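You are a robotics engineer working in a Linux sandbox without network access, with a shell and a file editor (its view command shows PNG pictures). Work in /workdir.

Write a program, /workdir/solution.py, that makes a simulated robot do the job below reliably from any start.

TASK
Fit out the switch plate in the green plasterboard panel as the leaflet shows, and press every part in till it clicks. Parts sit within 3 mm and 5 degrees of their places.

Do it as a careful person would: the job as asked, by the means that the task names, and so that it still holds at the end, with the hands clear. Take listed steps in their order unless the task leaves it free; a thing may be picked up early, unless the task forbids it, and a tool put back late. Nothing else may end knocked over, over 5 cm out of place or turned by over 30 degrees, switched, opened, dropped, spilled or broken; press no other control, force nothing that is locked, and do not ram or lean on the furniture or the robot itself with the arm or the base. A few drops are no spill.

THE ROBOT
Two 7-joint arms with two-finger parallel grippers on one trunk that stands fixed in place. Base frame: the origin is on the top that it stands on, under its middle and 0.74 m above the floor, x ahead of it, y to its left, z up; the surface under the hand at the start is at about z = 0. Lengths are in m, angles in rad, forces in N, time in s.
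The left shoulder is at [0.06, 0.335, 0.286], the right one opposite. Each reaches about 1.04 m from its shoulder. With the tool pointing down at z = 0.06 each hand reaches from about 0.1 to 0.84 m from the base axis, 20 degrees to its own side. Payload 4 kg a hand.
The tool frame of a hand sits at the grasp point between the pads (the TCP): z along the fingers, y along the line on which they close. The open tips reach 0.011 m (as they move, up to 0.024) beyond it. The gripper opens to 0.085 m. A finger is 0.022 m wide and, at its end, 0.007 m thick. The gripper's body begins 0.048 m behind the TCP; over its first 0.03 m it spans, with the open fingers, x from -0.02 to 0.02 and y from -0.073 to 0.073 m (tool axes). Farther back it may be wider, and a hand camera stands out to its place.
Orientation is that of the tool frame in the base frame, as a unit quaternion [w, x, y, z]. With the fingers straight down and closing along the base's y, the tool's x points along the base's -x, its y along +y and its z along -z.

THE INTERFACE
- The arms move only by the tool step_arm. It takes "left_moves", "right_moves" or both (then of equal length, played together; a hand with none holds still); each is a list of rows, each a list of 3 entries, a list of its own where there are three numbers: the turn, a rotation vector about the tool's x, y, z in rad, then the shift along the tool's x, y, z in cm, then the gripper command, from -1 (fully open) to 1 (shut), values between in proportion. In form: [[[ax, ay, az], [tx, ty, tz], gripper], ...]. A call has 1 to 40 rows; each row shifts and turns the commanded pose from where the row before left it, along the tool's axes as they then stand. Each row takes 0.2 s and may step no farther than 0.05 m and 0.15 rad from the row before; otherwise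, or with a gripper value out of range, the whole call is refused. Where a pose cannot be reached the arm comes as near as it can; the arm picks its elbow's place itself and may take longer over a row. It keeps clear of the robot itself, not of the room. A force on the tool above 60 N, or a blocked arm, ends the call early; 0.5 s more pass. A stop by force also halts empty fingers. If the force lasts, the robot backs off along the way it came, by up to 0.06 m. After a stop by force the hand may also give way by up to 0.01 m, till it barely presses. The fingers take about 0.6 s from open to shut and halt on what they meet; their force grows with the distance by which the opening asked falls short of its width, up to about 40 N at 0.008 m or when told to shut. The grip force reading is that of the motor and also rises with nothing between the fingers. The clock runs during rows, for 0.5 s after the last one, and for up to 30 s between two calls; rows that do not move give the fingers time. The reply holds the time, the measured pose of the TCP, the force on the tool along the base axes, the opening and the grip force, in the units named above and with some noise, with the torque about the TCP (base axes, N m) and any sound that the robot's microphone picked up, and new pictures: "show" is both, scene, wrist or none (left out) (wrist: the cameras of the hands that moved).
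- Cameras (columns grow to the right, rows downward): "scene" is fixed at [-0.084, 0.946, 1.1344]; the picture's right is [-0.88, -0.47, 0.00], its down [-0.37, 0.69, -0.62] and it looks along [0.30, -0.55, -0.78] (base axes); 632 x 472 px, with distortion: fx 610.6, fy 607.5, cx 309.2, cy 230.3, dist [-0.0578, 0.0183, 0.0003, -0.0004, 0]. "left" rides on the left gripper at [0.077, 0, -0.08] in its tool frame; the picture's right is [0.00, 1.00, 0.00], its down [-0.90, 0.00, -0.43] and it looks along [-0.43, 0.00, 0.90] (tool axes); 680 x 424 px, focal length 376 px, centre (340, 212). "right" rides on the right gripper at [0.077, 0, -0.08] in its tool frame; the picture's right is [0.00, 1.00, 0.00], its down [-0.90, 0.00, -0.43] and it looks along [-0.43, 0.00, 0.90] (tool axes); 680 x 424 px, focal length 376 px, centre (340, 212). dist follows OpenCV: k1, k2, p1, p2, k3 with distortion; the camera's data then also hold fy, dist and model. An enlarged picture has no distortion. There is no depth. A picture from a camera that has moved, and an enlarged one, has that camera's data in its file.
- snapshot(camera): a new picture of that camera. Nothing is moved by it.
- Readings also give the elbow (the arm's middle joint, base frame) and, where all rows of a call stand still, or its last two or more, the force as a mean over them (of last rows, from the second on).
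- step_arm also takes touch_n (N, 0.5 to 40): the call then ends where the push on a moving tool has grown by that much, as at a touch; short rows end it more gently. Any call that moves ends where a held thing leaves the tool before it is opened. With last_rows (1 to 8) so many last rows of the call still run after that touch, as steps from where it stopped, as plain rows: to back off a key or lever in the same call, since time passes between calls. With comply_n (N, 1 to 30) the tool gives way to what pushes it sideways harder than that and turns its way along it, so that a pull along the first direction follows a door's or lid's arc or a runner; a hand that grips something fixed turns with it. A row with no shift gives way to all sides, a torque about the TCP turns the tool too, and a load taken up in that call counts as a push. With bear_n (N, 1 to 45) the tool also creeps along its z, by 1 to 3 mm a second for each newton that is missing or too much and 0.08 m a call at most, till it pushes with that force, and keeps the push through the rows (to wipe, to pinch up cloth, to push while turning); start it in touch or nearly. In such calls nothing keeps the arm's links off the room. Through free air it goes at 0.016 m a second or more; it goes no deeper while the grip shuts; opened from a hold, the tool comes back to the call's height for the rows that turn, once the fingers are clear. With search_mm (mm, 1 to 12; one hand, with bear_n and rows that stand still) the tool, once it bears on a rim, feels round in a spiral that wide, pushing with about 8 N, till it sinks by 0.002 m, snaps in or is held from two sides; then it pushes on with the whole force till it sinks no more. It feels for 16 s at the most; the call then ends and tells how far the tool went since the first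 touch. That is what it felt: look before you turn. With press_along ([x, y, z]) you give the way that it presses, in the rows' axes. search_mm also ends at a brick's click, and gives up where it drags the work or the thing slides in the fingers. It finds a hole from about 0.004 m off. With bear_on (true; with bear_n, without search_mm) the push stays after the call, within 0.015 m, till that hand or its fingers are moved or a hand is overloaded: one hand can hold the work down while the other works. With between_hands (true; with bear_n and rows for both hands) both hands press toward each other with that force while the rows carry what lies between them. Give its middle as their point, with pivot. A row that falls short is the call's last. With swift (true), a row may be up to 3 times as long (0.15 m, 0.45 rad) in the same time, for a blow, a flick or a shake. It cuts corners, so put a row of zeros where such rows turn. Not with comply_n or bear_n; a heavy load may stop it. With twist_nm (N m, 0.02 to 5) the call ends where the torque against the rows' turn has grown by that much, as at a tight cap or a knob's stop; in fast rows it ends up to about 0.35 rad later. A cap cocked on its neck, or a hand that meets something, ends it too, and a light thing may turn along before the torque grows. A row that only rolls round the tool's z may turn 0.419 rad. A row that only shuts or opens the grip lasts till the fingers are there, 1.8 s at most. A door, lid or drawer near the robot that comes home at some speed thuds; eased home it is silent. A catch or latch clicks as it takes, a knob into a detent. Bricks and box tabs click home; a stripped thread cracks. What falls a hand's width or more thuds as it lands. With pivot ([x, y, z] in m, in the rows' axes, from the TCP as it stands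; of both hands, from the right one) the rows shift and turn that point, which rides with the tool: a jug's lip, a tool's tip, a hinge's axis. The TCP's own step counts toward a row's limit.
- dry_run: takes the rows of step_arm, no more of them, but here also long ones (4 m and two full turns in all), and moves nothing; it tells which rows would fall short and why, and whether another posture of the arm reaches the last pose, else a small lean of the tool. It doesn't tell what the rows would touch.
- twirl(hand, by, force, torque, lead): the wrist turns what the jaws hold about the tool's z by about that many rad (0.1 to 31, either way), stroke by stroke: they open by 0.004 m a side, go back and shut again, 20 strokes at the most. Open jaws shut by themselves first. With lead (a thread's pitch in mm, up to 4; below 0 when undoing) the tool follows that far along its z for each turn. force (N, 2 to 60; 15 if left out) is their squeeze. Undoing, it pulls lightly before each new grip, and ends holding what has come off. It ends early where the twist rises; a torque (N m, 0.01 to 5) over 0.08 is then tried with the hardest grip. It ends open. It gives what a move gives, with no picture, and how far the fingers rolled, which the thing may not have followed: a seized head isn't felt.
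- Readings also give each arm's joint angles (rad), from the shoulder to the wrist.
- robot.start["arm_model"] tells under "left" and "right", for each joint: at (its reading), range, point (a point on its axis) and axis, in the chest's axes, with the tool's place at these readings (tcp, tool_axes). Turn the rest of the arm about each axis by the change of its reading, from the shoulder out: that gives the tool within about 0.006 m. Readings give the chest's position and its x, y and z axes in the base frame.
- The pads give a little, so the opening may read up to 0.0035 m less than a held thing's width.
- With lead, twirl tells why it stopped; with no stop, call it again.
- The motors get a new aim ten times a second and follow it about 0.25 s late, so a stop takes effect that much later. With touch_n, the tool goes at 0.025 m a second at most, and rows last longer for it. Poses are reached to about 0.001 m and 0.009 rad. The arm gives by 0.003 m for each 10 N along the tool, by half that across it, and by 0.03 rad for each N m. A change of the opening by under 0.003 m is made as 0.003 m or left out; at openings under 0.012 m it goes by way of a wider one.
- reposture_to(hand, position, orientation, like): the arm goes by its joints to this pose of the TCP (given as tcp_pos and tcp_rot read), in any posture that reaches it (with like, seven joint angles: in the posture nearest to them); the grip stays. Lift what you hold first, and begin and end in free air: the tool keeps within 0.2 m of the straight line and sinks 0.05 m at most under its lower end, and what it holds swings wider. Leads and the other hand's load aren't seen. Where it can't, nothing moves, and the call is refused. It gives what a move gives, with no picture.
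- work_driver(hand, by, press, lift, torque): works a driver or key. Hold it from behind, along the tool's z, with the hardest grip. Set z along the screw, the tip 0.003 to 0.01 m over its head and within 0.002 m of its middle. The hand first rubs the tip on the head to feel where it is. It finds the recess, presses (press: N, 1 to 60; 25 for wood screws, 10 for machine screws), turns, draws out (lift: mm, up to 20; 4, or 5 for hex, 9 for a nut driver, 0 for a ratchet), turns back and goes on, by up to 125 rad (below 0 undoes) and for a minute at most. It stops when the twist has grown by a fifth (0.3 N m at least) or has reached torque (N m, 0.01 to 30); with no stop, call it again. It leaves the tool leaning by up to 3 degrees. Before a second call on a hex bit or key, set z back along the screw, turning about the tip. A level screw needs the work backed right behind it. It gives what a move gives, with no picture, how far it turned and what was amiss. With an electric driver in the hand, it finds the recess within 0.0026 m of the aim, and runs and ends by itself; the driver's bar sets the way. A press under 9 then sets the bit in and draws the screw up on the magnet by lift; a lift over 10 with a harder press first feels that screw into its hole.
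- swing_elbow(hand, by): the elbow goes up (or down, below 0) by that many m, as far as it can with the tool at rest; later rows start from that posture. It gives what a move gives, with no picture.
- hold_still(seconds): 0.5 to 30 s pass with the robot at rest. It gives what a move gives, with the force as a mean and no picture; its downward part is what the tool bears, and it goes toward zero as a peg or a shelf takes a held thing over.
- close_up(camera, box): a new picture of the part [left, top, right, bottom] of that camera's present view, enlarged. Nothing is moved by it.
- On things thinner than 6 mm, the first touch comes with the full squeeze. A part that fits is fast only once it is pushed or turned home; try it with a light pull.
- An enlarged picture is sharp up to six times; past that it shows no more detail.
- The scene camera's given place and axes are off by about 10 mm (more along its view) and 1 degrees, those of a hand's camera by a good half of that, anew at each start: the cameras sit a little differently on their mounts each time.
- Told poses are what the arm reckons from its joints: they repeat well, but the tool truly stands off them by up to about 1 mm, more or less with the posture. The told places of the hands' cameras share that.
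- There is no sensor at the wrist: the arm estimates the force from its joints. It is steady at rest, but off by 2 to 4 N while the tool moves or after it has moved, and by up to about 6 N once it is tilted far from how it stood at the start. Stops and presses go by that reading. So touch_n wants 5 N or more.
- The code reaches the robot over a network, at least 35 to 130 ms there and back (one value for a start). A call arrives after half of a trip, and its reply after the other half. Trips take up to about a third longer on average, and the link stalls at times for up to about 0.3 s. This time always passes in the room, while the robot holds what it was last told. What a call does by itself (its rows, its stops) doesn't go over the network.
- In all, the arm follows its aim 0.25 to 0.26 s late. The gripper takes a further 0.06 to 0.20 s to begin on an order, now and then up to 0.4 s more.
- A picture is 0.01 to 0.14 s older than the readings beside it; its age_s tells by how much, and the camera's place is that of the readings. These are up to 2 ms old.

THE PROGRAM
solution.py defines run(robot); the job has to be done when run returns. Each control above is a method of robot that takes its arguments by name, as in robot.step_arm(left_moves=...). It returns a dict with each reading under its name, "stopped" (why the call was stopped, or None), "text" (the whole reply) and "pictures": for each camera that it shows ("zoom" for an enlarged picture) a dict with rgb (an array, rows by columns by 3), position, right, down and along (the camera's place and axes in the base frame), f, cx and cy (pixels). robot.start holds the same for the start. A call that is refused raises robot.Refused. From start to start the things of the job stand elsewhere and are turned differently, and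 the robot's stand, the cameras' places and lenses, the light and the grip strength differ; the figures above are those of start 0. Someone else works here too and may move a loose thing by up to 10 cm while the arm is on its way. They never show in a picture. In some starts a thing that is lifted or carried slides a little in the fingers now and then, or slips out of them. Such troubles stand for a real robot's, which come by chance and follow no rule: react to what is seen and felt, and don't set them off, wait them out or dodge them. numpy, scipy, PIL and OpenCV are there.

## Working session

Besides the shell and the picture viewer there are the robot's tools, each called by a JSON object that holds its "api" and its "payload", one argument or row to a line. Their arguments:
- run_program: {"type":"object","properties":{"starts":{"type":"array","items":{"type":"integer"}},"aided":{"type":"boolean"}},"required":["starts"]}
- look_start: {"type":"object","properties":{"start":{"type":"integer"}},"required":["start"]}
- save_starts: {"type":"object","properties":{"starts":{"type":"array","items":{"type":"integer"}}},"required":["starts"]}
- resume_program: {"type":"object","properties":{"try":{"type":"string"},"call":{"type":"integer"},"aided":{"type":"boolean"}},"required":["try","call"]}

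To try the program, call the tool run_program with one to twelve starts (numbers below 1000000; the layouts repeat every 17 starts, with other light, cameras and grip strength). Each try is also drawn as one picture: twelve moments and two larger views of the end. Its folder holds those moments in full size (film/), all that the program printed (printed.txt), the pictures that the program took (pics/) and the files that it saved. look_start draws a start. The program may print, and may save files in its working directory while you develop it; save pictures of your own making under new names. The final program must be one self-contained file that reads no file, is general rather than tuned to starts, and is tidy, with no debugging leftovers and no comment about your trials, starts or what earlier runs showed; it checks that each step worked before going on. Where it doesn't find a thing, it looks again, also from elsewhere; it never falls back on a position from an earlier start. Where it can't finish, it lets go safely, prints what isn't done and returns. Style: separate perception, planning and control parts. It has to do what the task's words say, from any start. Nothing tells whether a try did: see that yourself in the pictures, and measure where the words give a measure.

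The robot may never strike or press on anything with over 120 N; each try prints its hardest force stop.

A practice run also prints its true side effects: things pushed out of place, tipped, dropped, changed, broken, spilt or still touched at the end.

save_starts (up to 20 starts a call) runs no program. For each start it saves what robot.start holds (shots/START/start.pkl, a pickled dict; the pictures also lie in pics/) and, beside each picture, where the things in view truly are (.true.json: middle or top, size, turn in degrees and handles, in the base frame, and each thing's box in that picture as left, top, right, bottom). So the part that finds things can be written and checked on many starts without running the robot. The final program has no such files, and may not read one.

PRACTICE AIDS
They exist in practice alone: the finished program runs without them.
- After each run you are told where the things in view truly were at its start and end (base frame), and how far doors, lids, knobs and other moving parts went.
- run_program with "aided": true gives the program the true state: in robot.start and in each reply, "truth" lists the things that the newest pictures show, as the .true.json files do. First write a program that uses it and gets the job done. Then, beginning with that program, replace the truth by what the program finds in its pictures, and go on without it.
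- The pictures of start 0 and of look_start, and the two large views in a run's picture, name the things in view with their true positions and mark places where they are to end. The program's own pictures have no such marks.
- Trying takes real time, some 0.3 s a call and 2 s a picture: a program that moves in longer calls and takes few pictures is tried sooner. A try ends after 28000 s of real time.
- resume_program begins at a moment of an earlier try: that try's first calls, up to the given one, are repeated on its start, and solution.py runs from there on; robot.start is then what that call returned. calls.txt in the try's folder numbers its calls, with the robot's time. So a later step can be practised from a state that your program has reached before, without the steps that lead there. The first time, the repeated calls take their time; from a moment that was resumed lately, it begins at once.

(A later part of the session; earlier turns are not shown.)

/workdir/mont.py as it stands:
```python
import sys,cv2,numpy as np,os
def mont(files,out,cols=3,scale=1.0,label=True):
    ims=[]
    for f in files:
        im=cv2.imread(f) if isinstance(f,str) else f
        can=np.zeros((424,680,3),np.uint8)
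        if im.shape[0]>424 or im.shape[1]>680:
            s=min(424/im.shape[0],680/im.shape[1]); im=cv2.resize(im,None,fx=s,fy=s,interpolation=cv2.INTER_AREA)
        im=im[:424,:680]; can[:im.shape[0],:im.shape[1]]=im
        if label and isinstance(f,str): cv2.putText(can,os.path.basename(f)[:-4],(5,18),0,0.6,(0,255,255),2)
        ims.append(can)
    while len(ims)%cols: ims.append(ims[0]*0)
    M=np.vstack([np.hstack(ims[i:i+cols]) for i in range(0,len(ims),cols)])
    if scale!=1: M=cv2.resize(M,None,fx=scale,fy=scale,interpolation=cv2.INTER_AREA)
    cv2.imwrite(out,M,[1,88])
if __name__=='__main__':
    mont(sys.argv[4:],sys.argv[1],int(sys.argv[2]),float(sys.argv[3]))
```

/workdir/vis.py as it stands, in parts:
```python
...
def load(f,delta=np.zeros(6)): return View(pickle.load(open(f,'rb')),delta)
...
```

{"api": "run_program", "payload": {
  "starts": [17,18,19,20,21,22,23,24,25,26,27,28],
  "aided": true
}}

```text
start 17: the program ran to its end; ended at 214 s after 174 calls; force stops 0; side effects: none; picture: runs/012_start17/film.png
truly, at the start (base frame, m): plasterboard panel middle [0.299, 0.003, 0.03], turned 165.0 degrees; support frame middle [0.402, 0.496, 0.013], turned 16.0 degrees; socket module middle [0.277, 0.37, 0.03], turned 149.0 degrees; switch module middle [0.589, 0.386, 0.017], turned 9.0 degrees; rocker middle [0.289, -0.194, 0.014], turned -63.0 degrees; switch module middle [0.481, 0.348, 0.02], turned -168.0 degrees; rocker middle [0.217, -0.276, 0.005], turned 13.0 degrees; aerial module middle [0.59, 0.297, 0.017], turned -14.0 degrees; data module middle [0.471, 0.254, 0.02], turned 162.0 degrees; dimmer module middle [0.328, 0.253, 0.034], turned -100.0 degrees; round hole cover middle [0.361, -0.169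, 0.014], turned -145.0 degrees; square hole cover middle [0.382, -0.23, 0.014], turned 101.0 degrees; dimmer cover middle [0.465, -0.185, 0.014], turned -90.0 degrees; front frame middle [0.42, -0.333, 0.016], turned 0.0 degrees; dimmer knob middle [0.565, -0.225, 0.017], turned -114.0 degrees; dust stopper middle [0.525, -0.159, 0.023], turned -167.0 degrees
truly, at the end (base frame, m): plasterboard panel middle [0.299, 0.003, 0.03], turned 165.0 degrees; support frame middle [0.402, 0.496, 0.013], turned 16.0 degrees; socket module middle [0.277, 0.37, 0.03], turned 149.0 degrees; switch module middle [0.589, 0.386, 0.017], turned 9.0 degrees; rocker middle [0.289, -0.194, 0.014], turned -63.0 degrees; switch module middle [0.481, 0.348, 0.02], turned -168.0 degrees; rocker middle [0.217, -0.276, 0.005], turned 13.0 degrees; aerial module middle [0.59, 0.297, 0.017], turned -14.0 degrees; data module middle [0.471, 0.254, 0.02], turned 162.0 degrees; dimmer module middle [0.328, 0.253, 0.034], turned -100.0 degrees; round hole cover middle [0.361, -0.169, 0.014], turned -145.0 degrees; square hole cover middle [0.382, -0.23, 0.014], turned 101.0 degrees; dimmer cover middle [0.465, -0.185, 0.014], turned -90.0 degrees; front frame middle [0.42, -0.333, 0.016], turned 0.0 degrees; dimmer knob middle [0.565, -0.225, 0.017], turned -114.0 degrees; dust stopper middle [0.525, -0.159, 0.023], turned -167.0 degrees

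start 18: the program ran to its end; ended at 209 s after 176 calls; force stops 0; side effects: none; picture: runs/012_start18/film.png
truly, at the start (base frame, m): plasterboard panel middle [0.296, 0.018, 0.03], turned 13.0 degrees; support frame middle [0.378, 0.432, 0.015], turned 15.0 degrees; socket module middle [0.227, 0.326, 0.03], turned 17.0 degrees; switch module middle [0.397, 0.305, 0.02], turned 28.0 degrees; rocker middle [0.209, -0.203, 0.01], turned -15.0 degrees; switch module middle [0.327, 0.231, 0.02], turned 51.0 degrees; rocker middle [0.236, -0.293, 0.014], turned 44.0 degrees; aerial module middle [0.545, 0.275, 0.016], turned 14.0 degrees; data module middle [0.3, 0.296, 0.02], turned -25.0 degrees; dimmer module middle [0.215, 0.233, 0.034], turned 38.0 degrees; round hole cover middle [0.335, -0.235, 0.014], turned -90.0 degrees; square hole cover middle [0.335, -0.295, 0.014], turned -90.0 degrees; dimmer cover middle [0.485, -0.199, 0.014], turned 83.0 degrees; front frame middle [0.37, -0.383, 0.016], turned 0.0 degrees; dimmer knob middle [0.394, -0.289, 0.017], turned -78.0 degrees; dust stopper middle [0.422, -0.187, 0.02], turned -172.0 degrees
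truly, at the end (base frame, m): plasterboard panel middle [0.296, 0.018, 0.03], turned 13.0 degrees; support frame middle [0.378, 0.432, 0.015], turned 15.0 degrees; socket module middle [0.227, 0.326, 0.03], turned 17.0 degrees; switch module middle [0.397, 0.305, 0.02], turned 28.0 degrees; rocker middle [0.209, -0.203, 0.01], turned -15.0 degrees; switch module middle [0.327, 0.231, 0.02], turned 51.0 degrees; rocker middle [0.236, -0.293, 0.014], turned 44.0 degrees; aerial module middle [0.545, 0.275, 0.016], turned 14.0 degrees; data module middle [0.3, 0.296, 0.02], turned -25.0 degrees; dimmer module middle [0.215, 0.233, 0.034], turned 38.0 degrees; round hole cover middle [0.335, -0.235, 0.014], turned -90.0 degrees; square hole cover middle [0.335, -0.295, 0.014], turned -90.0 degrees; dimmer cover middle [0.485, -0.199, 0.014], turned 83.0 degrees; front frame middle [0.37, -0.383, 0.016], turned 0.0 degrees; dimmer knob middle [0.394, -0.289, 0.017], turned -78.0 degrees; dust stopper middle [0.422, -0.187, 0.02], turned -172.0 degrees

start 19: the program ran to its end; ended at 223 s after 180 calls; force stops 0; side effects: none; picture: runs/012_start19/film.png
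truly, at the start (base frame, m): plasterboard panel middle [0.328, 0.09, 0.03], turned -176.0 degrees; support frame middle [0.405, 0.457, 0.015], turned 2.0 degrees; socket module middle [0.565, 0.379, 0.03], turned -6.0 degrees; switch module middle [0.254, 0.265, 0.019], turned -88.0 degrees; rocker middle [0.343, -0.139, 0.011], turned 119.0 degrees; switch module middle [0.38, 0.369, 0.02], turned -120.0 degrees; rocker middle [0.183, -0.265, 0.005], turned 47.0 degrees; aerial module middle [0.272, 0.367, 0.02], turned -36.0 degrees; data module middle [0.375, 0.246, 0.017], turned -78.0 degrees; dimmer module middle [0.529, 0.238, 0.029], turned 16.0 degrees; round hole cover middle [0.522, -0.161, 0.014], turned 125.0 degrees; square hole cover middle [0.498, -0.237, 0.014], turned -116.0 degrees; dimmer cover middle [0.575, -0.262, 0.014], turned 41.0 degrees; front frame middle [0.375, -0.394, 0.015], turned 29.0 degrees; dimmer knob middle [0.462, -0.164, 0.017], turned 37.0 degrees; dust stopper middle [0.307, -0.227, 0.023], turned -103.0 degrees
truly, at the end (base frame, m): plasterboard panel middle [0.328, 0.09, 0.03], turned -176.0 degrees; support frame middle [0.405, 0.457, 0.015], turned 2.0 degrees; socket module middle [0.565, 0.379, 0.03], turned -6.0 degrees; switch module middle [0.254, 0.265, 0.019], turned -88.0 degrees; rocker middle [0.343, -0.139, 0.011], turned 119.0 degrees; switch module middle [0.38, 0.369, 0.02], turned -120.0 degrees; rocker middle [0.183, -0.265, 0.005], turned 47.0 degrees; aerial module middle [0.272, 0.367, 0.02], turned -36.0 degrees; data module middle [0.375, 0.246, 0.017], turned -78.0 degrees; dimmer module middle [0.529, 0.238, 0.029], turned 16.0 degrees; round hole cover middle [0.522, -0.161, 0.014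], turned 125.0 degrees; square hole cover middle [0.498, -0.237, 0.014], turned -116.0 degrees; dimmer cover middle [0.575, -0.262, 0.014], turned 41.0 degrees; front frame middle [0.375, -0.394, 0.015], turned 29.0 degrees; dimmer knob middle [0.462, -0.164, 0.017], turned 37.0 degrees; dust stopper middle [0.307, -0.227, 0.023], turned -103.0 degrees

start 20: the program ran to its end; ended at 201 s after 179 calls; force stops 0; side effects: none; picture: runs/012_start20/film.png
truly, at the start (base frame, m): plasterboard panel middle [0.385, -0.054, 0.03], turned -93.0 degrees; support frame middle [0.42, 0.345, 0.015], turned 0.0 degrees; socket module middle [0.284, 0.237, 0.03], turned 168.0 degrees; switch module middle [0.38, 0.272, 0.02], turned -45.0 degrees; rocker middle [0.316, -0.437, 0.014], turned -69.0 degrees; switch module middle [0.45, 0.163, 0.02], turned -72.0 degrees; rocker middle [0.235, -0.347, 0.009], turned 128.0 degrees; aerial module middle [0.473, 0.245, 0.02], turned 30.0 degrees; data module middle [0.541, 0.127, 0.014], turned -72.0 degrees; dimmer module middle [0.552, 0.266, 0.034], turned 110.0 degrees; round hole cover middle [0.385, -0.285, 0.014], turned -90.0 degrees; square hole cover middle [0.446, -0.337, 0.014], turned 82.0 degrees; dimmer cover middle [0.31, -0.347, 0.014], turned -159.0 degrees; front frame middle [0.515, -0.466, 0.014], turned -176.0 degrees; dimmer knob middle [0.486, -0.276, 0.017], turned -66.0 degrees; dust stopper middle [0.505, -0.347, 0.023], turned -90.0 degrees
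truly, at the end (base frame, m): plasterboard panel middle [0.385, -0.054, 0.03], turned -93.0 degrees; support frame middle [0.42, 0.345, 0.015], turned 0.0 degrees; socket module middle [0.284, 0.237, 0.03], turned 168.0 degrees; switch module middle [0.38, 0.272, 0.02], turned -45.0 degrees; rocker middle [0.316, -0.437, 0.014], turned -69.0 degrees; switch module middle [0.45, 0.163, 0.02], turned -72.0 degrees; rocker middle [0.235, -0.347, 0.009], turned 128.0 degrees; aerial module middle [0.473, 0.245, 0.02], turned 30.0 degrees; data module middle [0.541, 0.127, 0.014], turned -72.0 degrees; dimmer module middle [0.552, 0.266, 0.034], turned 110.0 degrees; round hole cover middle [0.385, -0.285, 0.014], turned -90.0 degrees; square hole cover middle [0.446, -0.337, 0.014], turned 82.0 degrees; dimmer cover middle [0.31, -0.347, 0.014], turned -159.0 degrees; front frame middle [0.515, -0.466, 0.014], turned -176.0 degrees; dimmer knob middle [0.486, -0.276, 0.017], turned -66.0 degrees; dust stopper middle [0.505, -0.347, 0.023], turned -90.0 degrees

start 21: the program ran to its end; ended at 211 s after 179 calls; force stops 0; side effects: none; picture: runs/012_start21/film.png
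truly, at the start (base frame, m): plasterboard panel middle [0.337, 0.132, 0.03], turned -162.0 degrees; support frame middle [0.51, 0.52, 0.011], turned -178.0 degrees; socket module middle [0.276, 0.388, 0.03], turned -93.0 degrees; switch module middle [0.443, 0.31, 0.02], turned -12.0 degrees; rocker middle [0.517, -0.16, 0.014], turned -135.0 degrees; switch module middle [0.484, 0.382, 0.02], turned -79.0 degrees; rocker middle [0.231, -0.287, 0.005], turned 1.0 degrees; aerial module middle [0.525, 0.435, 0.02], turned 79.0 degrees; data module middle [0.54, 0.365, 0.02], turned -2.0 degrees; dimmer module middle [0.337, 0.326, 0.034], turned -11.0 degrees; round hole cover middle [0.326, -0.136, 0.014], turned -136.0 degrees; square hole cover middle [0.44, -0.224, 0.014], turned 134.0 degrees; dimmer cover middle [0.329, -0.228, 0.014], turned -29.0 degrees; front frame middle [0.432, -0.312, 0.016], turned 0.0 degrees; dimmer knob middle [0.581, -0.192, 0.017], turned 87.0 degrees; dust stopper middle [0.517, -0.227, 0.023], turned -90.0 degrees
truly, at the end (base frame, m): plasterboard panel middle [0.337, 0.132, 0.03], turned -162.0 degrees; support frame middle [0.51, 0.52, 0.011], turned -178.0 degrees; socket module middle [0.276, 0.388, 0.03], turned -93.0 degrees; switch module middle [0.443, 0.31, 0.02], turned -12.0 degrees; rocker middle [0.517, -0.16, 0.014], turned -135.0 degrees; switch module middle [0.484, 0.382, 0.02], turned -79.0 degrees; rocker middle [0.231, -0.287, 0.005], turned 1.0 degrees; aerial module middle [0.525, 0.435, 0.02], turned 79.0 degrees; data module middle [0.54, 0.365, 0.02], turned -2.0 degrees; dimmer module middle [0.337, 0.326, 0.034], turned -11.0 degrees; round hole cover middle [0.326, -0.136, 0.014], turned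 -136.0 degrees; square hole cover middle [0.44, -0.224, 0.014], turned 134.0 degrees; dimmer cover middle [0.329, -0.228, 0.014], turned -29.0 degrees; front frame middle [0.432, -0.312, 0.016], turned 0.0 degrees; dimmer knob middle [0.581, -0.192, 0.017], turned 87.0 degrees; dust stopper middle [0.517, -0.227, 0.023], turned -90.0 degrees

start 22: the program ran to its end; ended at 200 s after 175 calls; force stops 0; side effects: none; picture: runs/012_start22/film.png
truly, at the start (base frame, m): plasterboard panel middle [0.426, -0.052, 0.03], turned 77.0 degrees; support frame middle [0.42, 0.345, 0.015], turned 0.0 degrees; socket module middle [0.284, 0.266, 0.03], turned -153.0 degrees; switch module middle [0.381, 0.246, 0.02], turned 115.0 degrees; rocker middle [0.253, -0.255, 0.01], turned 0.0 degrees; switch module middle [0.414, 0.167, 0.02], turned 71.0 degrees; rocker middle [0.286, -0.331, 0.014], turned 88.0 degrees; aerial module middle [0.537, 0.279, 0.02], turned -127.0 degrees; data module middle [0.491, 0.179, 0.02], turned -90.0 degrees; dimmer module middle [0.277, 0.182, 0.034], turned -20.0 degrees; round hole cover middle [0.552, -0.268, 0.014], turned 101.0 degrees; square hole cover middle [0.576, -0.407, 0.014], turned 124.0 degrees; dimmer cover middle [0.465, -0.285, 0.014], turned -90.0 degrees; front frame middle [0.339, -0.488, 0.015], turned -27.0 degrees; dimmer knob middle [0.451, -0.341, 0.017], turned 12.0 degrees; dust stopper middle [0.543, -0.351, 0.023], turned -4.0 degrees
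truly, at the end (base frame, m): plasterboard panel middle [0.426, -0.052, 0.03], turned 77.0 degrees; support frame middle [0.42, 0.345, 0.015], turned 0.0 degrees; socket module middle [0.284, 0.266, 0.03], turned -153.0 degrees; switch module middle [0.381, 0.246, 0.02], turned 115.0 degrees; rocker middle [0.253, -0.255, 0.01], turned 0.0 degrees; switch module middle [0.414, 0.167, 0.02], turned 71.0 degrees; rocker middle [0.286, -0.331, 0.014], turned 88.0 degrees; aerial module middle [0.537, 0.279, 0.02], turned -127.0 degrees; data module middle [0.491, 0.179, 0.02], turned -90.0 degrees; dimmer module middle [0.277, 0.182, 0.034], turned -20.0 degrees; round hole cover middle [0.552, -0.268, 0.014], turned 101.0 degrees; square hole cover middle [0.576, -0.407, 0.014], turned 124.0 degrees; dimmer cover middle [0.465, -0.285, 0.014], turned -90.0 degrees; front frame middle [0.339, -0.488, 0.015], turned -27.0 degrees; dimmer knob middle [0.451, -0.341, 0.017], turned 12.0 degrees; dust stopper middle [0.543, -0.351, 0.023], turned -4.0 degrees

start 23: the program ran to its end; ended at 221 s after 186 calls; force stops 0; side effects: none; picture: runs/012_start23/film.png
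truly, at the start (base frame, m): plasterboard panel middle [0.33, 0.102, 0.03], turned 12.0 degrees; support frame middle [0.292, 0.463, 0.015], turned -174.0 degrees; socket module middle [0.265, 0.36, 0.03], turned -90.0 degrees; switch module middle [0.469, 0.268, 0.02], turned -155.0 degrees; rocker middle [0.222, -0.161, 0.014], turned -161.0 degrees; switch module middle [0.285, 0.302, 0.02], turned -62.0 degrees; rocker middle [0.25, -0.252, 0.014], turned -37.0 degrees; aerial module middle [0.43, 0.369, 0.02], turned -38.0 degrees; data module middle [0.5, 0.337, 0.02], turned 121.0 degrees; dimmer module middle [0.193, 0.29, 0.03], turned 29.0 degrees; round hole cover middle [0.368, -0.158, 0.014], turned -62.0 degrees; square hole cover middle [0.335, -0.245, 0.014], turned -90.0 degrees; dimmer cover middle [0.436, -0.16, 0.014], turned -90.0 degrees; front frame middle [0.353, -0.36, 0.016], turned -170.0 degrees; dimmer knob middle [0.498, -0.157, 0.017], turned 143.0 degrees; dust stopper middle [0.504, -0.25, 0.023], turned -172.0 degrees
truly, at the end (base frame, m): plasterboard panel middle [0.33, 0.102, 0.03], turned 12.0 degrees; support frame middle [0.292, 0.463, 0.015], turned -174.0 degrees; socket module middle [0.265, 0.36, 0.03], turned -90.0 degrees; switch module middle [0.469, 0.268, 0.02], turned -155.0 degrees; rocker middle [0.222, -0.161, 0.014], turned -161.0 degrees; switch module middle [0.285, 0.302, 0.02], turned -62.0 degrees; rocker middle [0.25, -0.252, 0.014], turned -37.0 degrees; aerial module middle [0.43, 0.369, 0.02], turned -38.0 degrees; data module middle [0.5, 0.337, 0.02], turned 121.0 degrees; dimmer module middle [0.193, 0.29, 0.03], turned 29.0 degrees; round hole cover middle [0.368, -0.158, 0.014], turned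 -62.0 degrees; square hole cover middle [0.335, -0.245, 0.014], turned -90.0 degrees; dimmer cover middle [0.436, -0.16, 0.014], turned -90.0 degrees; front frame middle [0.353, -0.36, 0.016], turned -170.0 degrees; dimmer knob middle [0.498, -0.157, 0.017], turned 143.0 degrees; dust stopper middle [0.504, -0.25, 0.023], turned -172.0 degrees

start 24: the program ran to its end; ended at 142 s after 117 calls; force stops 0; side effects: none; picture: runs/012_start24/film.png
truly, at the start (base frame, m): plasterboard panel middle [0.263, 0.064, 0.03], turned -21.0 degrees; support frame middle [0.307, 0.471, 0.015], turned -22.0 degrees; socket module middle [0.192, 0.298, 0.026], turned 14.0 degrees; switch module middle [0.351, 0.343, 0.02], turned 163.0 degrees; rocker middle [0.225, -0.139, 0.012], turned 45.0 degrees; switch module middle [0.411, 0.331, 0.02], turned 175.0 degrees; rocker middle [0.239, -0.241, 0.014], turned 50.0 degrees; aerial module middle [0.54, 0.355, 0.017], turned -12.0 degrees; data module middle [0.445, 0.26, 0.02], turned 45.0 degrees; dimmer module middle [0.322, 0.251, 0.034], turned 156.0 degrees; round hole cover middle [0.341, -0.148, 0.014], turned 26.0 degrees; square hole cover middle [0.335, -0.245, 0.014], turned -90.0 degrees; dimmer cover middle [0.432, -0.177, 0.014], turned -25.0 degrees; front frame middle [0.309, -0.391, 0.015], turned -155.0 degrees; dimmer knob middle [0.49, -0.185, 0.017], turned -90.0 degrees; dust stopper middle [0.455, -0.247, 0.023], turned -90.0 degrees
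truly, at the end (base frame, m): plasterboard panel middle [0.263, 0.064, 0.03], turned -21.0 degrees; support frame middle [0.307, 0.471, 0.015], turned -22.0 degrees; socket module middle [0.192, 0.298, 0.026], turned 14.0 degrees; switch module middle [0.351, 0.343, 0.02], turned 163.0 degrees; rocker middle [0.225, -0.139, 0.012], turned 45.0 degrees; switch module middle [0.411, 0.331, 0.02], turned 175.0 degrees; rocker middle [0.239, -0.241, 0.014], turned 50.0 degrees; aerial module middle [0.54, 0.355, 0.017], turned -12.0 degrees; data module middle [0.445, 0.26, 0.02], turned 45.0 degrees; dimmer module middle [0.322, 0.251, 0.034], turned 156.0 degrees; round hole cover middle [0.341, -0.148, 0.014], turned 26.0 degrees; square hole cover middle [0.335, -0.245, 0.014], turned -90.0 degrees; dimmer cover middle [0.432, -0.177, 0.014], turned -25.0 degrees; front frame middle [0.309, -0.391, 0.015], turned -155.0 degrees; dimmer knob middle [0.49, -0.185, 0.017], turned -90.0 degrees; dust stopper middle [0.455, -0.247, 0.023], turned -90.0 degrees

start 25: the program ran to its end; ended at 199 s after 177 calls; force stops 0; side effects: none; picture: runs/012_start25/film.png
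truly, at the start (base frame, m): plasterboard panel middle [0.309, 0.035, 0.03], turned 8.0 degrees; support frame middle [0.36, 0.465, 0.015], turned 9.0 degrees; socket module middle [0.305, 0.372, 0.03], turned -87.0 degrees; switch module middle [0.256, 0.294, 0.019], turned 113.0 degrees; rocker middle [0.252, -0.19, 0.011], turned 54.0 degrees; switch module middle [0.413, 0.251, 0.017], turned -99.0 degrees; rocker middle [0.254, -0.305, 0.011], turned 156.0 degrees; aerial module middle [0.476, 0.386, 0.02], turned 132.0 degrees; data module middle [0.358, 0.297, 0.02], turned 170.0 degrees; dimmer module middle [0.588, 0.331, 0.03], turned -5.0 degrees; round hole cover middle [0.342, -0.307, 0.014], turned 63.0 degrees; square hole cover middle [0.414, -0.252, 0.014], turned 147.0 degrees; dimmer cover middle [0.377, -0.186, 0.014], turned 73.0 degrees; front frame middle [0.409, -0.395, 0.014], turned -178.0 degrees; dimmer knob middle [0.475, -0.317, 0.017], turned 156.0 degrees; dust stopper middle [0.566, -0.258, 0.023], turned -16.0 degrees
truly, at the end (base frame, m): plasterboard panel middle [0.401, 0.034, 0.03], turned 8.0 degrees; support frame middle [0.36, 0.465, 0.015], turned 9.0 degrees; socket module middle [0.305, 0.372, 0.03], turned -87.0 degrees; switch module middle [0.256, 0.294, 0.019], turned 113.0 degrees; rocker middle [0.252, -0.19, 0.011], turned 54.0 degrees; switch module middle [0.413, 0.251, 0.017], turned -99.0 degrees; rocker middle [0.254, -0.305, 0.011], turned 156.0 degrees; aerial module middle [0.476, 0.386, 0.02], turned 132.0 degrees; data module middle [0.358, 0.297, 0.02], turned 170.0 degrees; dimmer module middle [0.588, 0.331, 0.03], turned -5.0 degrees; round hole cover middle [0.342, -0.307, 0.014], turned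 63.0 degrees; square hole cover middle [0.414, -0.252, 0.014], turned 147.0 degrees; dimmer cover middle [0.377, -0.186, 0.014], turned 73.0 degrees; front frame middle [0.409, -0.395, 0.014], turned -178.0 degrees; dimmer knob middle [0.475, -0.317, 0.017], turned 156.0 degrees; dust stopper middle [0.566, -0.258, 0.023], turned -16.0 degrees

start 26: the program ran to its end; ended at 196 s after 170 calls; force stops 0; side effects: none; picture: runs/012_start26/film.png
truly, at the start (base frame, m): plasterboard panel middle [0.397, 0.08, 0.03], turned 8.0 degrees; support frame middle [0.509, 0.482, 0.015], turned -153.0 degrees; socket module middle [0.325, 0.259, 0.03], turned 91.0 degrees; switch module middle [0.244, 0.275, 0.015], turned -168.0 degrees; rocker middle [0.297, -0.136, 0.009], turned -89.0 degrees; switch module middle [0.498, 0.318, 0.02], turned 57.0 degrees; aerial module middle [0.325, 0.345, 0.02], turned -25.0 degrees; data module middle [0.495, 0.246, 0.02], turned 155.0 degrees; dimmer module middle [0.598, 0.321, 0.03], turned -138.0 degrees; round hole cover middle [0.385, -0.185, 0.014], turned -90.0 degrees; square hole cover middle [0.431, -0.246, 0.014], turned -136.0 degrees; dimmer cover middle [0.465, -0.185, 0.014], turned -90.0 degrees; front frame middle [0.42, -0.333, 0.016], turned 0.0 degrees; dimmer knob middle [0.573, -0.208, 0.017], turned 155.0 degrees; dust stopper middle [0.505, -0.247, 0.023], turned -90.0 degrees; cover board middle [0.42, -0.265, 0.005], turned -90.0 degrees
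truly, at the end (base frame, m): plasterboard panel middle [0.397, 0.08, 0.03], turned 8.0 degrees; support frame middle [0.509, 0.482, 0.015], turned -153.0 degrees; socket module middle [0.325, 0.259, 0.03], turned 91.0 degrees; switch module middle [0.244, 0.275, 0.015], turned -168.0 degrees; rocker middle [0.297, -0.136, 0.009], turned -89.0 degrees; switch module middle [0.498, 0.318, 0.02], turned 57.0 degrees; rocker middle [0.161, -0.291, 0.005], turned 25.0 degrees; aerial module middle [0.325, 0.345, 0.02], turned -25.0 degrees; data module middle [0.495, 0.246, 0.02], turned 155.0 degrees; dimmer module middle [0.598, 0.321, 0.03], turned -138.0 degrees; round hole cover middle [0.385, -0.185, 0.014], turned -90.0 degrees; square hole cover middle [0.431, -0.246, 0.014], turned -136.0 degrees; dimmer cover middle [0.465, -0.185, 0.014], turned -90.0 degrees; front frame middle [0.42, -0.333, 0.016], turned 0.0 degrees; dimmer knob middle [0.573, -0.208, 0.017], turned 155.0 degrees; dust stopper middle [0.505, -0.247, 0.023], turned -90.0 degrees

start 27: the program ran to its end; ended at 204 s after 172 calls; force stops 0; side effects: none; picture: runs/012_start27/film.png
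truly, at the start (base frame, m): plasterboard panel middle [0.281, 0.006, 0.03], turned 88.0 degrees; support frame middle [0.42, 0.395, 0.015], turned 0.0 degrees; socket module middle [0.336, 0.319, 0.03], turned 175.0 degrees; switch module middle [0.415, 0.31, 0.027], turned -90.0 degrees; rocker middle [0.296, -0.253, 0.014], turned 99.0 degrees; switch module middle [0.366, 0.229, 0.02], turned 129.0 degrees; rocker middle [0.305, -0.295, 0.014], turned -90.0 degrees; aerial module middle [0.484, 0.313, 0.02], turned 0.0 degrees; data module middle [0.433, 0.217, 0.02], turned 133.0 degrees; dimmer module middle [0.241, 0.319, 0.03], turned -42.0 degrees; round hole cover middle [0.289, -0.199, 0.014], turned -94.0 degrees; square hole cover middle [0.4, -0.278, 0.014], turned 1.0 degrees; dimmer cover middle [0.586, -0.26, 0.012], turned -43.0 degrees; front frame middle [0.365, -0.441, 0.015], turned -30.0 degrees; dimmer knob middle [0.52, -0.203, 0.017], turned 37.0 degrees; dust stopper middle [0.388, -0.211, 0.023], turned -132.0 degrees
truly, at the end (base frame, m): plasterboard panel middle [0.281, 0.006, 0.03], turned 88.0 degrees; support frame middle [0.42, 0.395, 0.015], turned 0.0 degrees; socket module middle [0.336, 0.319, 0.03], turned 175.0 degrees; switch module middle [0.415, 0.31, 0.027], turned -90.0 degrees; rocker middle [0.296, -0.253, 0.014], turned 99.0 degrees; switch module middle [0.366, 0.229, 0.02], turned 129.0 degrees; rocker middle [0.305, -0.295, 0.014], turned -90.0 degrees; aerial module middle [0.484, 0.313, 0.02], turned 0.0 degrees; data module middle [0.433, 0.217, 0.02], turned 133.0 degrees; dimmer module middle [0.241, 0.319, 0.03], turned -42.0 degrees; round hole cover middle [0.289, -0.199, 0.014], turned -94.0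 degrees; square hole cover middle [0.4, -0.278, 0.014], turned 1.0 degrees; dimmer cover middle [0.586, -0.26, 0.012], turned -43.0 degrees; front frame middle [0.365, -0.441, 0.015], turned -30.0 degrees; dimmer knob middle [0.52, -0.203, 0.017], turned 37.0 degrees; dust stopper middle [0.388, -0.211, 0.023], turned -132.0 degrees

start 28: the program ran to its end; ended at 208 s after 170 calls; force stops 0; side effects: none; picture: runs/012_start28/film.png
truly, at the start (base frame, m): plasterboard panel middle [0.294, 0.001, 0.03], turned -8.0 degrees; support frame middle [0.341, 0.432, 0.01], turned -3.0 degrees; socket module middle [0.569, 0.378, 0.03], turned -115.0 degrees; switch module middle [0.446, 0.287, 0.02], turned -9.0 degrees; rocker middle [0.498, -0.188, 0.011], turned 76.0 degrees; switch module middle [0.416, 0.18, 0.015], turned -88.0 degrees; rocker middle [0.2, -0.296, 0.005], turned -6.0 degrees; aerial module middle [0.534, 0.189, 0.019], turned -165.0 degrees; data module middle [0.564, 0.242, 0.02], turned -99.0 degrees; dimmer module middle [0.381, 0.322, 0.034], turned -176.0 degrees; round hole cover middle [0.578, -0.284, 0.014], turned -67.0 degrees; square hole cover middle [0.376, -0.303, 0.014], turned -81.0 degrees; dimmer cover middle [0.391, -0.213, 0.014], turned -42.0 degrees; front frame middle [0.42, -0.383, 0.016], turned 0.0 degrees; dimmer knob middle [0.54, -0.235, 0.017], turned -90.0 degrees; dust stopper middle [0.48, -0.262, 0.023], turned -23.0 degrees
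truly, at the end (base frame, m): plasterboard panel middle [0.294, 0.001, 0.03], turned -8.0 degrees; support frame middle [0.341, 0.432, 0.01], turned -3.0 degrees; socket module middle [0.569, 0.378, 0.03], turned -115.0 degrees; switch module middle [0.446, 0.287, 0.02], turned -9.0 degrees; rocker middle [0.498, -0.188, 0.011], turned 76.0 degrees; switch module middle [0.416, 0.18, 0.015], turned -88.0 degrees; rocker middle [0.2, -0.296, 0.005], turned -6.0 degrees; aerial module middle [0.534, 0.189, 0.019], turned -165.0 degrees; data module middle [0.564, 0.242, 0.02], turned -99.0 degrees; dimmer module middle [0.381, 0.322, 0.034], turned -176.0 degrees; round hole cover middle [0.578, -0.284, 0.014], turned -67.0 degrees; square hole cover middle [0.376, -0.303, 0.014], turned -81.0 degrees; dimmer cover middle [0.391, -0.213, 0.014], turned -42.0 degrees; front frame middle [0.42, -0.383, 0.016], turned 0.0 degrees; dimmer knob middle [0.54, -0.235, 0.017], turned -90.0 degrees; dust stopper middle [0.48, -0.262, 0.023], turned -23.0 degrees
```

```bash
cd /workdir; grep -h -e SETBACK -e real -e "no view" -e "  reposture" -e TOUCH runs/012*/log.txt | cut -c1-90; grep -A2 swing runs/012_start18/log.txt | head -20
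```

```text
TOUCH left 0.0599 0.0599 0.0609 [-4.4, 1.8, 6.2] [-3.1, 0.4, 1.6] stopped in row 9 (left h
TOUCH right 0.0608 0.0608 0.0608 [-0.7, -0.6, 5.1] [-0.6, -1.4, 3.4] stopped in row 8 (rig
no view [0.565, -0.225, 0.017]
real 158.7082 [] []
TOUCH left 0.0603 0.0602 0.0602 [-1.4, -1.8, 6.0] [-0.6, -0.5, 3.3] stopped in row 9 (left
TOUCH right 0.0605 0.0605 0.0605 [-0.1, -3.6, 5.7] [0.6, -2.1, 1.2] stopped in row 9 (righ
real 160.3754 [] []
TOUCH left 0.06 0.06 0.06 [-1.3, 0.7, 6.0] [-0.7, -0.2, 1.2] stopped in row 9 (left hand):
TOUCH right 0.0598 0.0598 0.0609 [-1.0, 0.8, 6.4] [-0.9, 1.8, 1.6] stopped in row 9 (right
real 167.5034 [] []
TOUCH left 0.06 0.06 0.06 [-1.1, 0.3, 3.5] [-0.4, -0.1, 0.5] stopped in row 10 (left hand)
TOUCH right 0.0591 0.0591 0.0591 [-2.1, -0.2, 6.1] [-1.1, 0.5, 2.7] stopped in row 9 (righ
real 155.1173 [] []
TOUCH left 0.0595 0.0595 0.0595 [-0.2, 1.3, 3.3] [0.1, 0.8, 1.1] stopped in row 9 (left ha
TOUCH right 0.0602 0.0602 0.0602 [-1.4, -2.8, 4.3] [-0.9, -1.8, 2.1] stopped in row 9 (rig
real 159.0391 [] []
TOUCH left 0.0608 0.0607 0.0608 [0.4, 2.4, 5.7] [1.4, 1.4, 1.2] stopped in row 9 (left han
TOUCH right 0.0598 0.0598 0.0611 [-0.8, -0.4, 3.9] [-0.1, 0.2, 1.6] stopped in row 10 (rig
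real 151.5135 [] []
TOUCH left 0.06 0.06 0.06 [0.7, 0.1, 3.7] [0.6, -0.4, 3.1] stopped in row 8 (left hand): t
TOUCH right 0.0604 0.0603 0.0612 [-0.9, -1.7, 4.7] [-0.2, -1.2, 1.3] stopped in row 10 (ri
real 167.1838 [] []
TOUCH left 0.0601 0.0601 0.0601 [-0.3, 1.0, 4.7] [0.3, 0.4, 1.3] stopped in row 8 (left ha
  reposture right True [0.815, 0.417, -0.412, 1.679, 0.26, 1.007, -0.719]
SETBACK no path for the right hand
real 106.2959 [] []
TOUCH left 0.0602 0.0602 0.0602 [-1.5, 2.4, 6.2] [-0.9, 1.8, 0.5] stopped in row 9 (left h
TOUCH right 0.0603 0.0603 0.062 [-1.5, 0.6, 7.1] [-1.1, 0.8, 1.4] stopped in row 10 (right
real 154.1367 [] []
TOUCH left 0.0603 0.0603 0.0603 [-3.0, 1.0, 3.7] [-2.8, 0.8, 2.2] stopped in row 8 (left h
TOUCH right 0.0591 0.059 0.0592 [-1.7, -1.4, 5.3] [-0.3, -0.3, 0.0] stopped in row 10 (rig
real 148.2628 [] []
TOUCH left 0.0599 0.0599 0.0599 [0.4, -0.6, 4.5] [0.7, -1.0, 2.2] stopped in row 9 (left h
TOUCH right 0.0601 0.06 0.06 [0.8, -0.8, 6.1] [1.5, 0.4, 0.9] stopped in row 8 (right hand
real 153.8007 [] []
TOUCH left 0.0604 0.0604 0.0604 [-1.4, 1.3, 4.1] [-1.0, 1.0, 1.5] stopped in row 9 (left h
TOUCH right 0.0601 0.0601 0.0624 [-0.1, -1.9, 5.4] [-0.1, 0.1, 2.1] stopped in row 10 (rig
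real 157.1289 [] []
swing from 156.1 [-0.073, 0.141, -0.845, 2.395, 0.171, 0.66, -0.115]
 moved 0.0014
rocker 156.9 [-0.072, 0.143, -0.845, 2.393, 0.173, 0.661, -0.115] drift 0.845 margin 0.3088
swing from 162.9 [0.049, 0.7, -1.396, 2.229, 0.672, 1.216, 1.536]
 moved 0.0005
rocker 165.2 [0.483, 0.314, -0.618, 2.239, 0.286, 0.956, 2.115] drift 0.618 margin 0.7081
--
swing from 202.2 [0.613, 0.34, 0.726, 2.096, -0.311, 0.81, -1.004]
 moved 0.0004
dimmer knob 203.5 [0.443, 0.309, 0.504, 2.091, -0.208, 0.787, -1.119] drift 0.504 margin 0.621
```

{"api": "run_program", "payload": {
  "starts": [29,30,31,32,33],
  "aided": true
}}

```text
start 29: the program ran to its end; ended at 200 s after 177 calls; force stops 0; side effects: none; picture: runs/013_start29/film.png
truly, at the start (base frame, m): plasterboard panel middle [0.293, 0.057, 0.03], turned -154.0 degrees; support frame middle [0.537, 0.462, 0.015], turned -167.0 degrees; socket module middle [0.297, 0.378, 0.03], turned -92.0 degrees; switch module middle [0.437, 0.356, 0.02], turned -18.0 degrees; rocker middle [0.276, -0.174, 0.014], turned -45.0 degrees; switch module middle [0.44, 0.288, 0.02], turned -22.0 degrees; rocker middle [0.296, -0.254, 0.014], turned -86.0 degrees; aerial module middle [0.548, 0.337, 0.02], turned 16.0 degrees; data module middle [0.521, 0.241, 0.014], turned -100.0 degrees; dimmer module middle [0.28, 0.305, 0.034], turned -74.0 degrees; round hole cover middle [0.342, -0.172, 0.014], turned -6.0 degrees; square hole cover middle [0.376, -0.249, 0.014], turned -86.0 degrees; dimmer cover middle [0.453, -0.231, 0.014], turned 3.0 degrees; front frame middle [0.405, -0.384, 0.016], turned -163.0 degrees; dimmer knob middle [0.395, -0.196, 0.017], turned -162.0 degrees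; dust stopper middle [0.557, -0.266, 0.023], turned 98.0 degrees
truly, at the end (base frame, m): plasterboard panel middle [0.293, 0.057, 0.03], turned -154.0 degrees; support frame middle [0.537, 0.462, 0.015], turned -167.0 degrees; socket module middle [0.297, 0.378, 0.03], turned -92.0 degrees; switch module middle [0.437, 0.356, 0.02], turned -18.0 degrees; rocker middle [0.276, -0.174, 0.014], turned -45.0 degrees; switch module middle [0.44, 0.288, 0.02], turned -22.0 degrees; rocker middle [0.296, -0.254, 0.014], turned -86.0 degrees; aerial module middle [0.548, 0.337, 0.02], turned 16.0 degrees; data module middle [0.521, 0.241, 0.014], turned -100.0 degrees; dimmer module middle [0.28, 0.305, 0.034], turned -74.0 degrees; round hole cover middle [0.342, -0.172, 0.014], turned -6.0 degrees; square hole cover middle [0.376, -0.249, 0.014], turned -86.0 degrees; dimmer cover middle [0.453, -0.231, 0.014], turned 3.0 degrees; front frame middle [0.405, -0.384, 0.016], turned -163.0 degrees; dimmer knob middle [0.395, -0.196, 0.017], turned -162.0 degrees; dust stopper middle [0.557, -0.266, 0.023], turned 98.0 degrees

start 30: the program ran to its end; ended at 211 s after 176 calls; force stops 0; side effects: none; picture: runs/013_start30/film.png
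truly, at the start (base frame, m): plasterboard panel middle [0.345, 0.105, 0.03], turned 0.0 degrees; support frame middle [0.362, 0.491, 0.014], turned 164.0 degrees; socket module middle [0.303, 0.354, 0.03], turned -36.0 degrees; switch module middle [0.497, 0.232, 0.016], turned -78.0 degrees; rocker middle [0.285, -0.224, 0.014], turned -85.0 degrees; switch module middle [0.44, 0.304, 0.02], turned -92.0 degrees; rocker middle [0.273, -0.291, 0.014], turned 28.0 degrees; aerial module middle [0.47, 0.37, 0.02], turned -149.0 degrees; data module middle [0.334, 0.282, 0.02], turned 151.0 degrees; dimmer module middle [0.261, 0.276, 0.034], turned 16.0 degrees; round hole cover middle [0.333, -0.223, 0.014], turned 1.0 degrees; square hole cover middle [0.37, -0.278, 0.014], turned -85.0 degrees; dimmer cover middle [0.511, -0.212, 0.014], turned 180.0 degrees; front frame middle [0.412, -0.363, 0.016], turned 5.0 degrees; dimmer knob middle [0.434, -0.273, 0.017], turned -114.0 degrees; dust stopper middle [0.576, -0.278, 0.019], turned 94.0 degrees
truly, at the end (base frame, m): plasterboard panel middle [0.345, 0.105, 0.03], turned 0.0 degrees; support frame middle [0.362, 0.491, 0.014], turned 164.0 degrees; socket module middle [0.303, 0.354, 0.03], turned -36.0 degrees; switch module middle [0.497, 0.232, 0.016], turned -78.0 degrees; rocker middle [0.285, -0.224, 0.014], turned -85.0 degrees; switch module middle [0.44, 0.304, 0.02], turned -92.0 degrees; rocker middle [0.273, -0.291, 0.014], turned 28.0 degrees; aerial module middle [0.47, 0.37, 0.02], turned -149.0 degrees; data module middle [0.334, 0.282, 0.02], turned 151.0 degrees; dimmer module middle [0.261, 0.276, 0.034], turned 16.0 degrees; round hole cover middle [0.333, -0.223, 0.014], turned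 1.0 degrees; square hole cover middle [0.37, -0.278, 0.014], turned -85.0 degrees; dimmer cover middle [0.511, -0.212, 0.014], turned 180.0 degrees; front frame middle [0.412, -0.363, 0.016], turned 5.0 degrees; dimmer knob middle [0.434, -0.273, 0.017], turned -114.0 degrees; dust stopper middle [0.576, -0.278, 0.019], turned 94.0 degrees

start 31: the program ran to its end; ended at 227 s after 181 calls; force stops 0; side effects: none; picture: runs/013_start31/film.png
truly, at the start (base frame, m): plasterboard panel middle [0.345, 0.05, 0.03], turned -153.0 degrees; support frame middle [0.331, 0.488, 0.014], turned 21.0 degrees; socket module middle [0.534, 0.251, 0.03], turned -52.0 degrees; switch module middle [0.585, 0.432, 0.018], turned -9.0 degrees; rocker middle [0.368, -0.138, 0.01], turned 88.0 degrees; switch module middle [0.597, 0.346, 0.015], turned 10.0 degrees; rocker middle [0.255, -0.245, 0.012], turned -106.0 degrees; aerial module middle [0.247, 0.301, 0.017], turned 174.0 degrees; data module middle [0.531, 0.335, 0.02], turned 152.0 degrees; dimmer module middle [0.315, 0.283, 0.034], turned -90.0 degrees; round hole cover middle [0.526, -0.147, 0.014], turned 161.0 degrees; square hole cover middle [0.44, -0.152, 0.014], turned -11.0 degrees; dimmer cover middle [0.264, -0.164, 0.013], turned -48.0 degrees; front frame middle [0.435, -0.365, 0.016], turned 165.0 degrees; dimmer knob middle [0.562, -0.208, 0.017], turned -112.0 degrees; dust stopper middle [0.448, -0.245, 0.023], turned 93.0 degrees
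truly, at the end (base frame, m): plasterboard panel middle [0.345, 0.05, 0.03], turned -153.0 degrees; support frame middle [0.331, 0.488, 0.014], turned 21.0 degrees; socket module middle [0.534, 0.251, 0.03], turned -52.0 degrees; switch module middle [0.585, 0.432, 0.018], turned -9.0 degrees; rocker middle [0.368, -0.138, 0.01], turned 88.0 degrees; switch module middle [0.597, 0.346, 0.015], turned 10.0 degrees; aerial module middle [0.247, 0.301, 0.017], turned 174.0 degrees; data module middle [0.531, 0.335, 0.02], turned 152.0 degrees; dimmer module middle [0.315, 0.283, 0.034], turned -90.0 degrees; round hole cover middle [0.526, -0.147, 0.014], turned 161.0 degrees; square hole cover middle [0.44, -0.152, 0.014], turned -11.0 degrees; dimmer cover middle [0.264, -0.164, 0.013], turned -48.0 degrees; front frame middle [0.435, -0.365, 0.016], turned 165.0 degrees; dimmer knob middle [0.562, -0.208, 0.017], turned -112.0 degrees; dust stopper middle [0.448, -0.245, 0.023], turned 93.0 degrees; cover board middle [0.42, -0.265, 0.005], turned -90.0 degrees

start 32: the program ran to its end; ended at 206 s after 179 calls; force stops 0; side effects: none; picture: runs/013_start32/film.png
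truly, at the start (base frame, m): plasterboard panel middle [0.341, -0.07, 0.03], turned -9.0 degrees; support frame middle [0.502, 0.325, 0.015], turned 1.0 degrees; socket module middle [0.307, 0.328, 0.03], turned -65.0 degrees; switch module middle [0.402, 0.243, 0.02], turned 135.0 degrees; rocker middle [0.305, -0.285, 0.014], turned -90.0 degrees; switch module middle [0.462, 0.151, 0.02], turned -174.0 degrees; rocker middle [0.305, -0.345, 0.014], turned -90.0 degrees; aerial module middle [0.39, 0.398, 0.016], turned 76.0 degrees; data module middle [0.28, 0.248, 0.02], turned -115.0 degrees; dimmer module middle [0.558, 0.211, 0.034], turned 105.0 degrees; round hole cover middle [0.532, -0.304, 0.014], turned 5.0 degrees; square hole cover middle [0.528, -0.238, 0.011], turned -42.0 degrees; dimmer cover middle [0.465, -0.285, 0.014], turned -90.0 degrees; front frame middle [0.319, -0.441, 0.016], turned 8.0 degrees; dimmer knob middle [0.445, -0.348, 0.017], turned 133.0 degrees; dust stopper middle [0.563, -0.388, 0.023], turned 44.0 degrees
truly, at the end (base frame, m): plasterboard panel middle [0.341, -0.07, 0.03], turned -9.0 degrees; support frame middle [0.502, 0.325, 0.015], turned 1.0 degrees; socket module middle [0.307, 0.328, 0.03], turned -65.0 degrees; switch module middle [0.402, 0.243, 0.02], turned 135.0 degrees; rocker middle [0.305, -0.285, 0.014], turned -90.0 degrees; switch module middle [0.462, 0.151, 0.02], turned -174.0 degrees; rocker middle [0.305, -0.345, 0.014], turned -90.0 degrees; aerial module middle [0.39, 0.398, 0.016], turned 76.0 degrees; data module middle [0.28, 0.248, 0.02], turned -115.0 degrees; dimmer module middle [0.558, 0.211, 0.034], turned 105.0 degrees; round hole cover middle [0.532, -0.304, 0.014],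 turned 5.0 degrees; square hole cover middle [0.528, -0.238, 0.011], turned -42.0 degrees; dimmer cover middle [0.465, -0.285, 0.014], turned -90.0 degrees; front frame middle [0.319, -0.441, 0.016], turned 8.0 degrees; dimmer knob middle [0.445, -0.348, 0.017], turned 133.0 degrees; dust stopper middle [0.563, -0.388, 0.023], turned 44.0 degrees

start 33: the program ran to its end; ended at 218 s after 180 calls; force stops 0; side effects: none; picture: runs/013_start33/film.png
truly, at the start (base frame, m): plasterboard panel middle [0.245, -0.021, 0.03], turned -4.0 degrees; support frame middle [0.41, 0.445, 0.014], turned -29.0 degrees; socket module middle [0.191, 0.194, 0.025], turned 19.0 degrees; switch module middle [0.392, 0.224, 0.02], turned 68.0 degrees; switch module middle [0.195, 0.283, 0.016], turned -177.0 degrees; rocker middle [0.255, -0.295, 0.014], turned -90.0 degrees; aerial module middle [0.436, 0.293, 0.02], turned -62.0 degrees; data module middle [0.498, 0.183, 0.017], turned -77.0 degrees; dimmer module middle [0.285, 0.221, 0.034], turned 13.0 degrees; round hole cover middle [0.328, -0.209, 0.014], turned 104.0 degrees; square hole cover middle [0.31, -0.283, 0.014], turned 18.0 degrees; dimmer cover middle [0.453, -0.231, 0.014], turned -42.0 degrees; front frame middle [0.37, -0.383, 0.016], turned 0.0 degrees; dimmer knob middle [0.515, -0.308, 0.017], turned -151.0 degrees; dust stopper middle [0.378, -0.286, 0.023], turned 136.0 degrees; switch plate leaflet middle [0.635, 0.0, 0.133], turned -90.0 degrees
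truly, at the end (base frame, m): plasterboard panel middle [0.245, -0.021, 0.03], turned -4.0 degrees; support frame middle [0.41, 0.445, 0.014], turned -29.0 degrees; socket module middle [0.191, 0.194, 0.025], turned 19.0 degrees; switch module middle [0.392, 0.224, 0.02], turned 68.0 degrees; switch module middle [0.195, 0.283, 0.016], turned -177.0 degrees; rocker middle [0.255, -0.295, 0.014], turned -90.0 degrees; aerial module middle [0.436, 0.293, 0.02], turned -62.0 degrees; data module middle [0.498, 0.183, 0.017], turned -77.0 degrees; dimmer module middle [0.285, 0.221, 0.034], turned 13.0 degrees; round hole cover middle [0.328, -0.209, 0.014], turned 104.0 degrees; square hole cover middle [0.31, -0.283, 0.014], turned 18.0 degrees; dimmer cover middle [0.453, -0.231, 0.014], turned -42.0 degrees; front frame middle [0.37, -0.383, 0.016], turned 0.0 degrees; dimmer knob middle [0.515, -0.308, 0.017], turned -151.0 degrees; dust stopper middle [0.378, -0.286, 0.023], turned 136.0 degrees; switch plate leaflet middle [0.635, 0.0, 0.133], turned -90.0 degrees
```

```bash
cd /workdir && cat > dv.py <<'EOF'
import pickle,glob,cv2,numpy as np,os
from mont import mont
def loadp(f):
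    d=pickle.load(open(f,'rb')); d['rgb']=cv2.imdecode(np.frombuffer(d.pop('png'),np.uint8),1)[:,:,::-1].copy(); d['file']=f; return d
def pics(run,tag=None,hand=None):
    out=[]
    for f in sorted(glob.glob(run+'/p*.pkl')):
        d=pickle.load(open(f,'rb'))
        if (tag is None or d['tag']==tag) and (hand is None or d['hand']==hand): out.append(loadp(f))
    return out
def bgr(d,label=None):
    im=d['rgb'][:,:,::-1].copy()
    if label: cv2.putText(im,str(label),(5,22),0,0.8,(0,255,255),2)
    return im
GATHER=sorted(glob.glob('/workdir/runs/01[23]_start*'),key=lambda r:int(r.split('start')[1]))
def num(r): return int(r.split('start')[1].strip('/'))
EOF
python3 - <<'EOF'
import sys; sys.path.insert(0,'/workdir')
from dv import *
mont([bgr(pics(r,'leaflet')[1],num(r)) for r in GATHER],'v/a.jpg',5,0.55)
mont([bgr(pics(r,'survey','left')[1],num(r)) for r in GATHER[:16]],'v/b.jpg',4,0.7)
EOF
```

```text
(no output)
```

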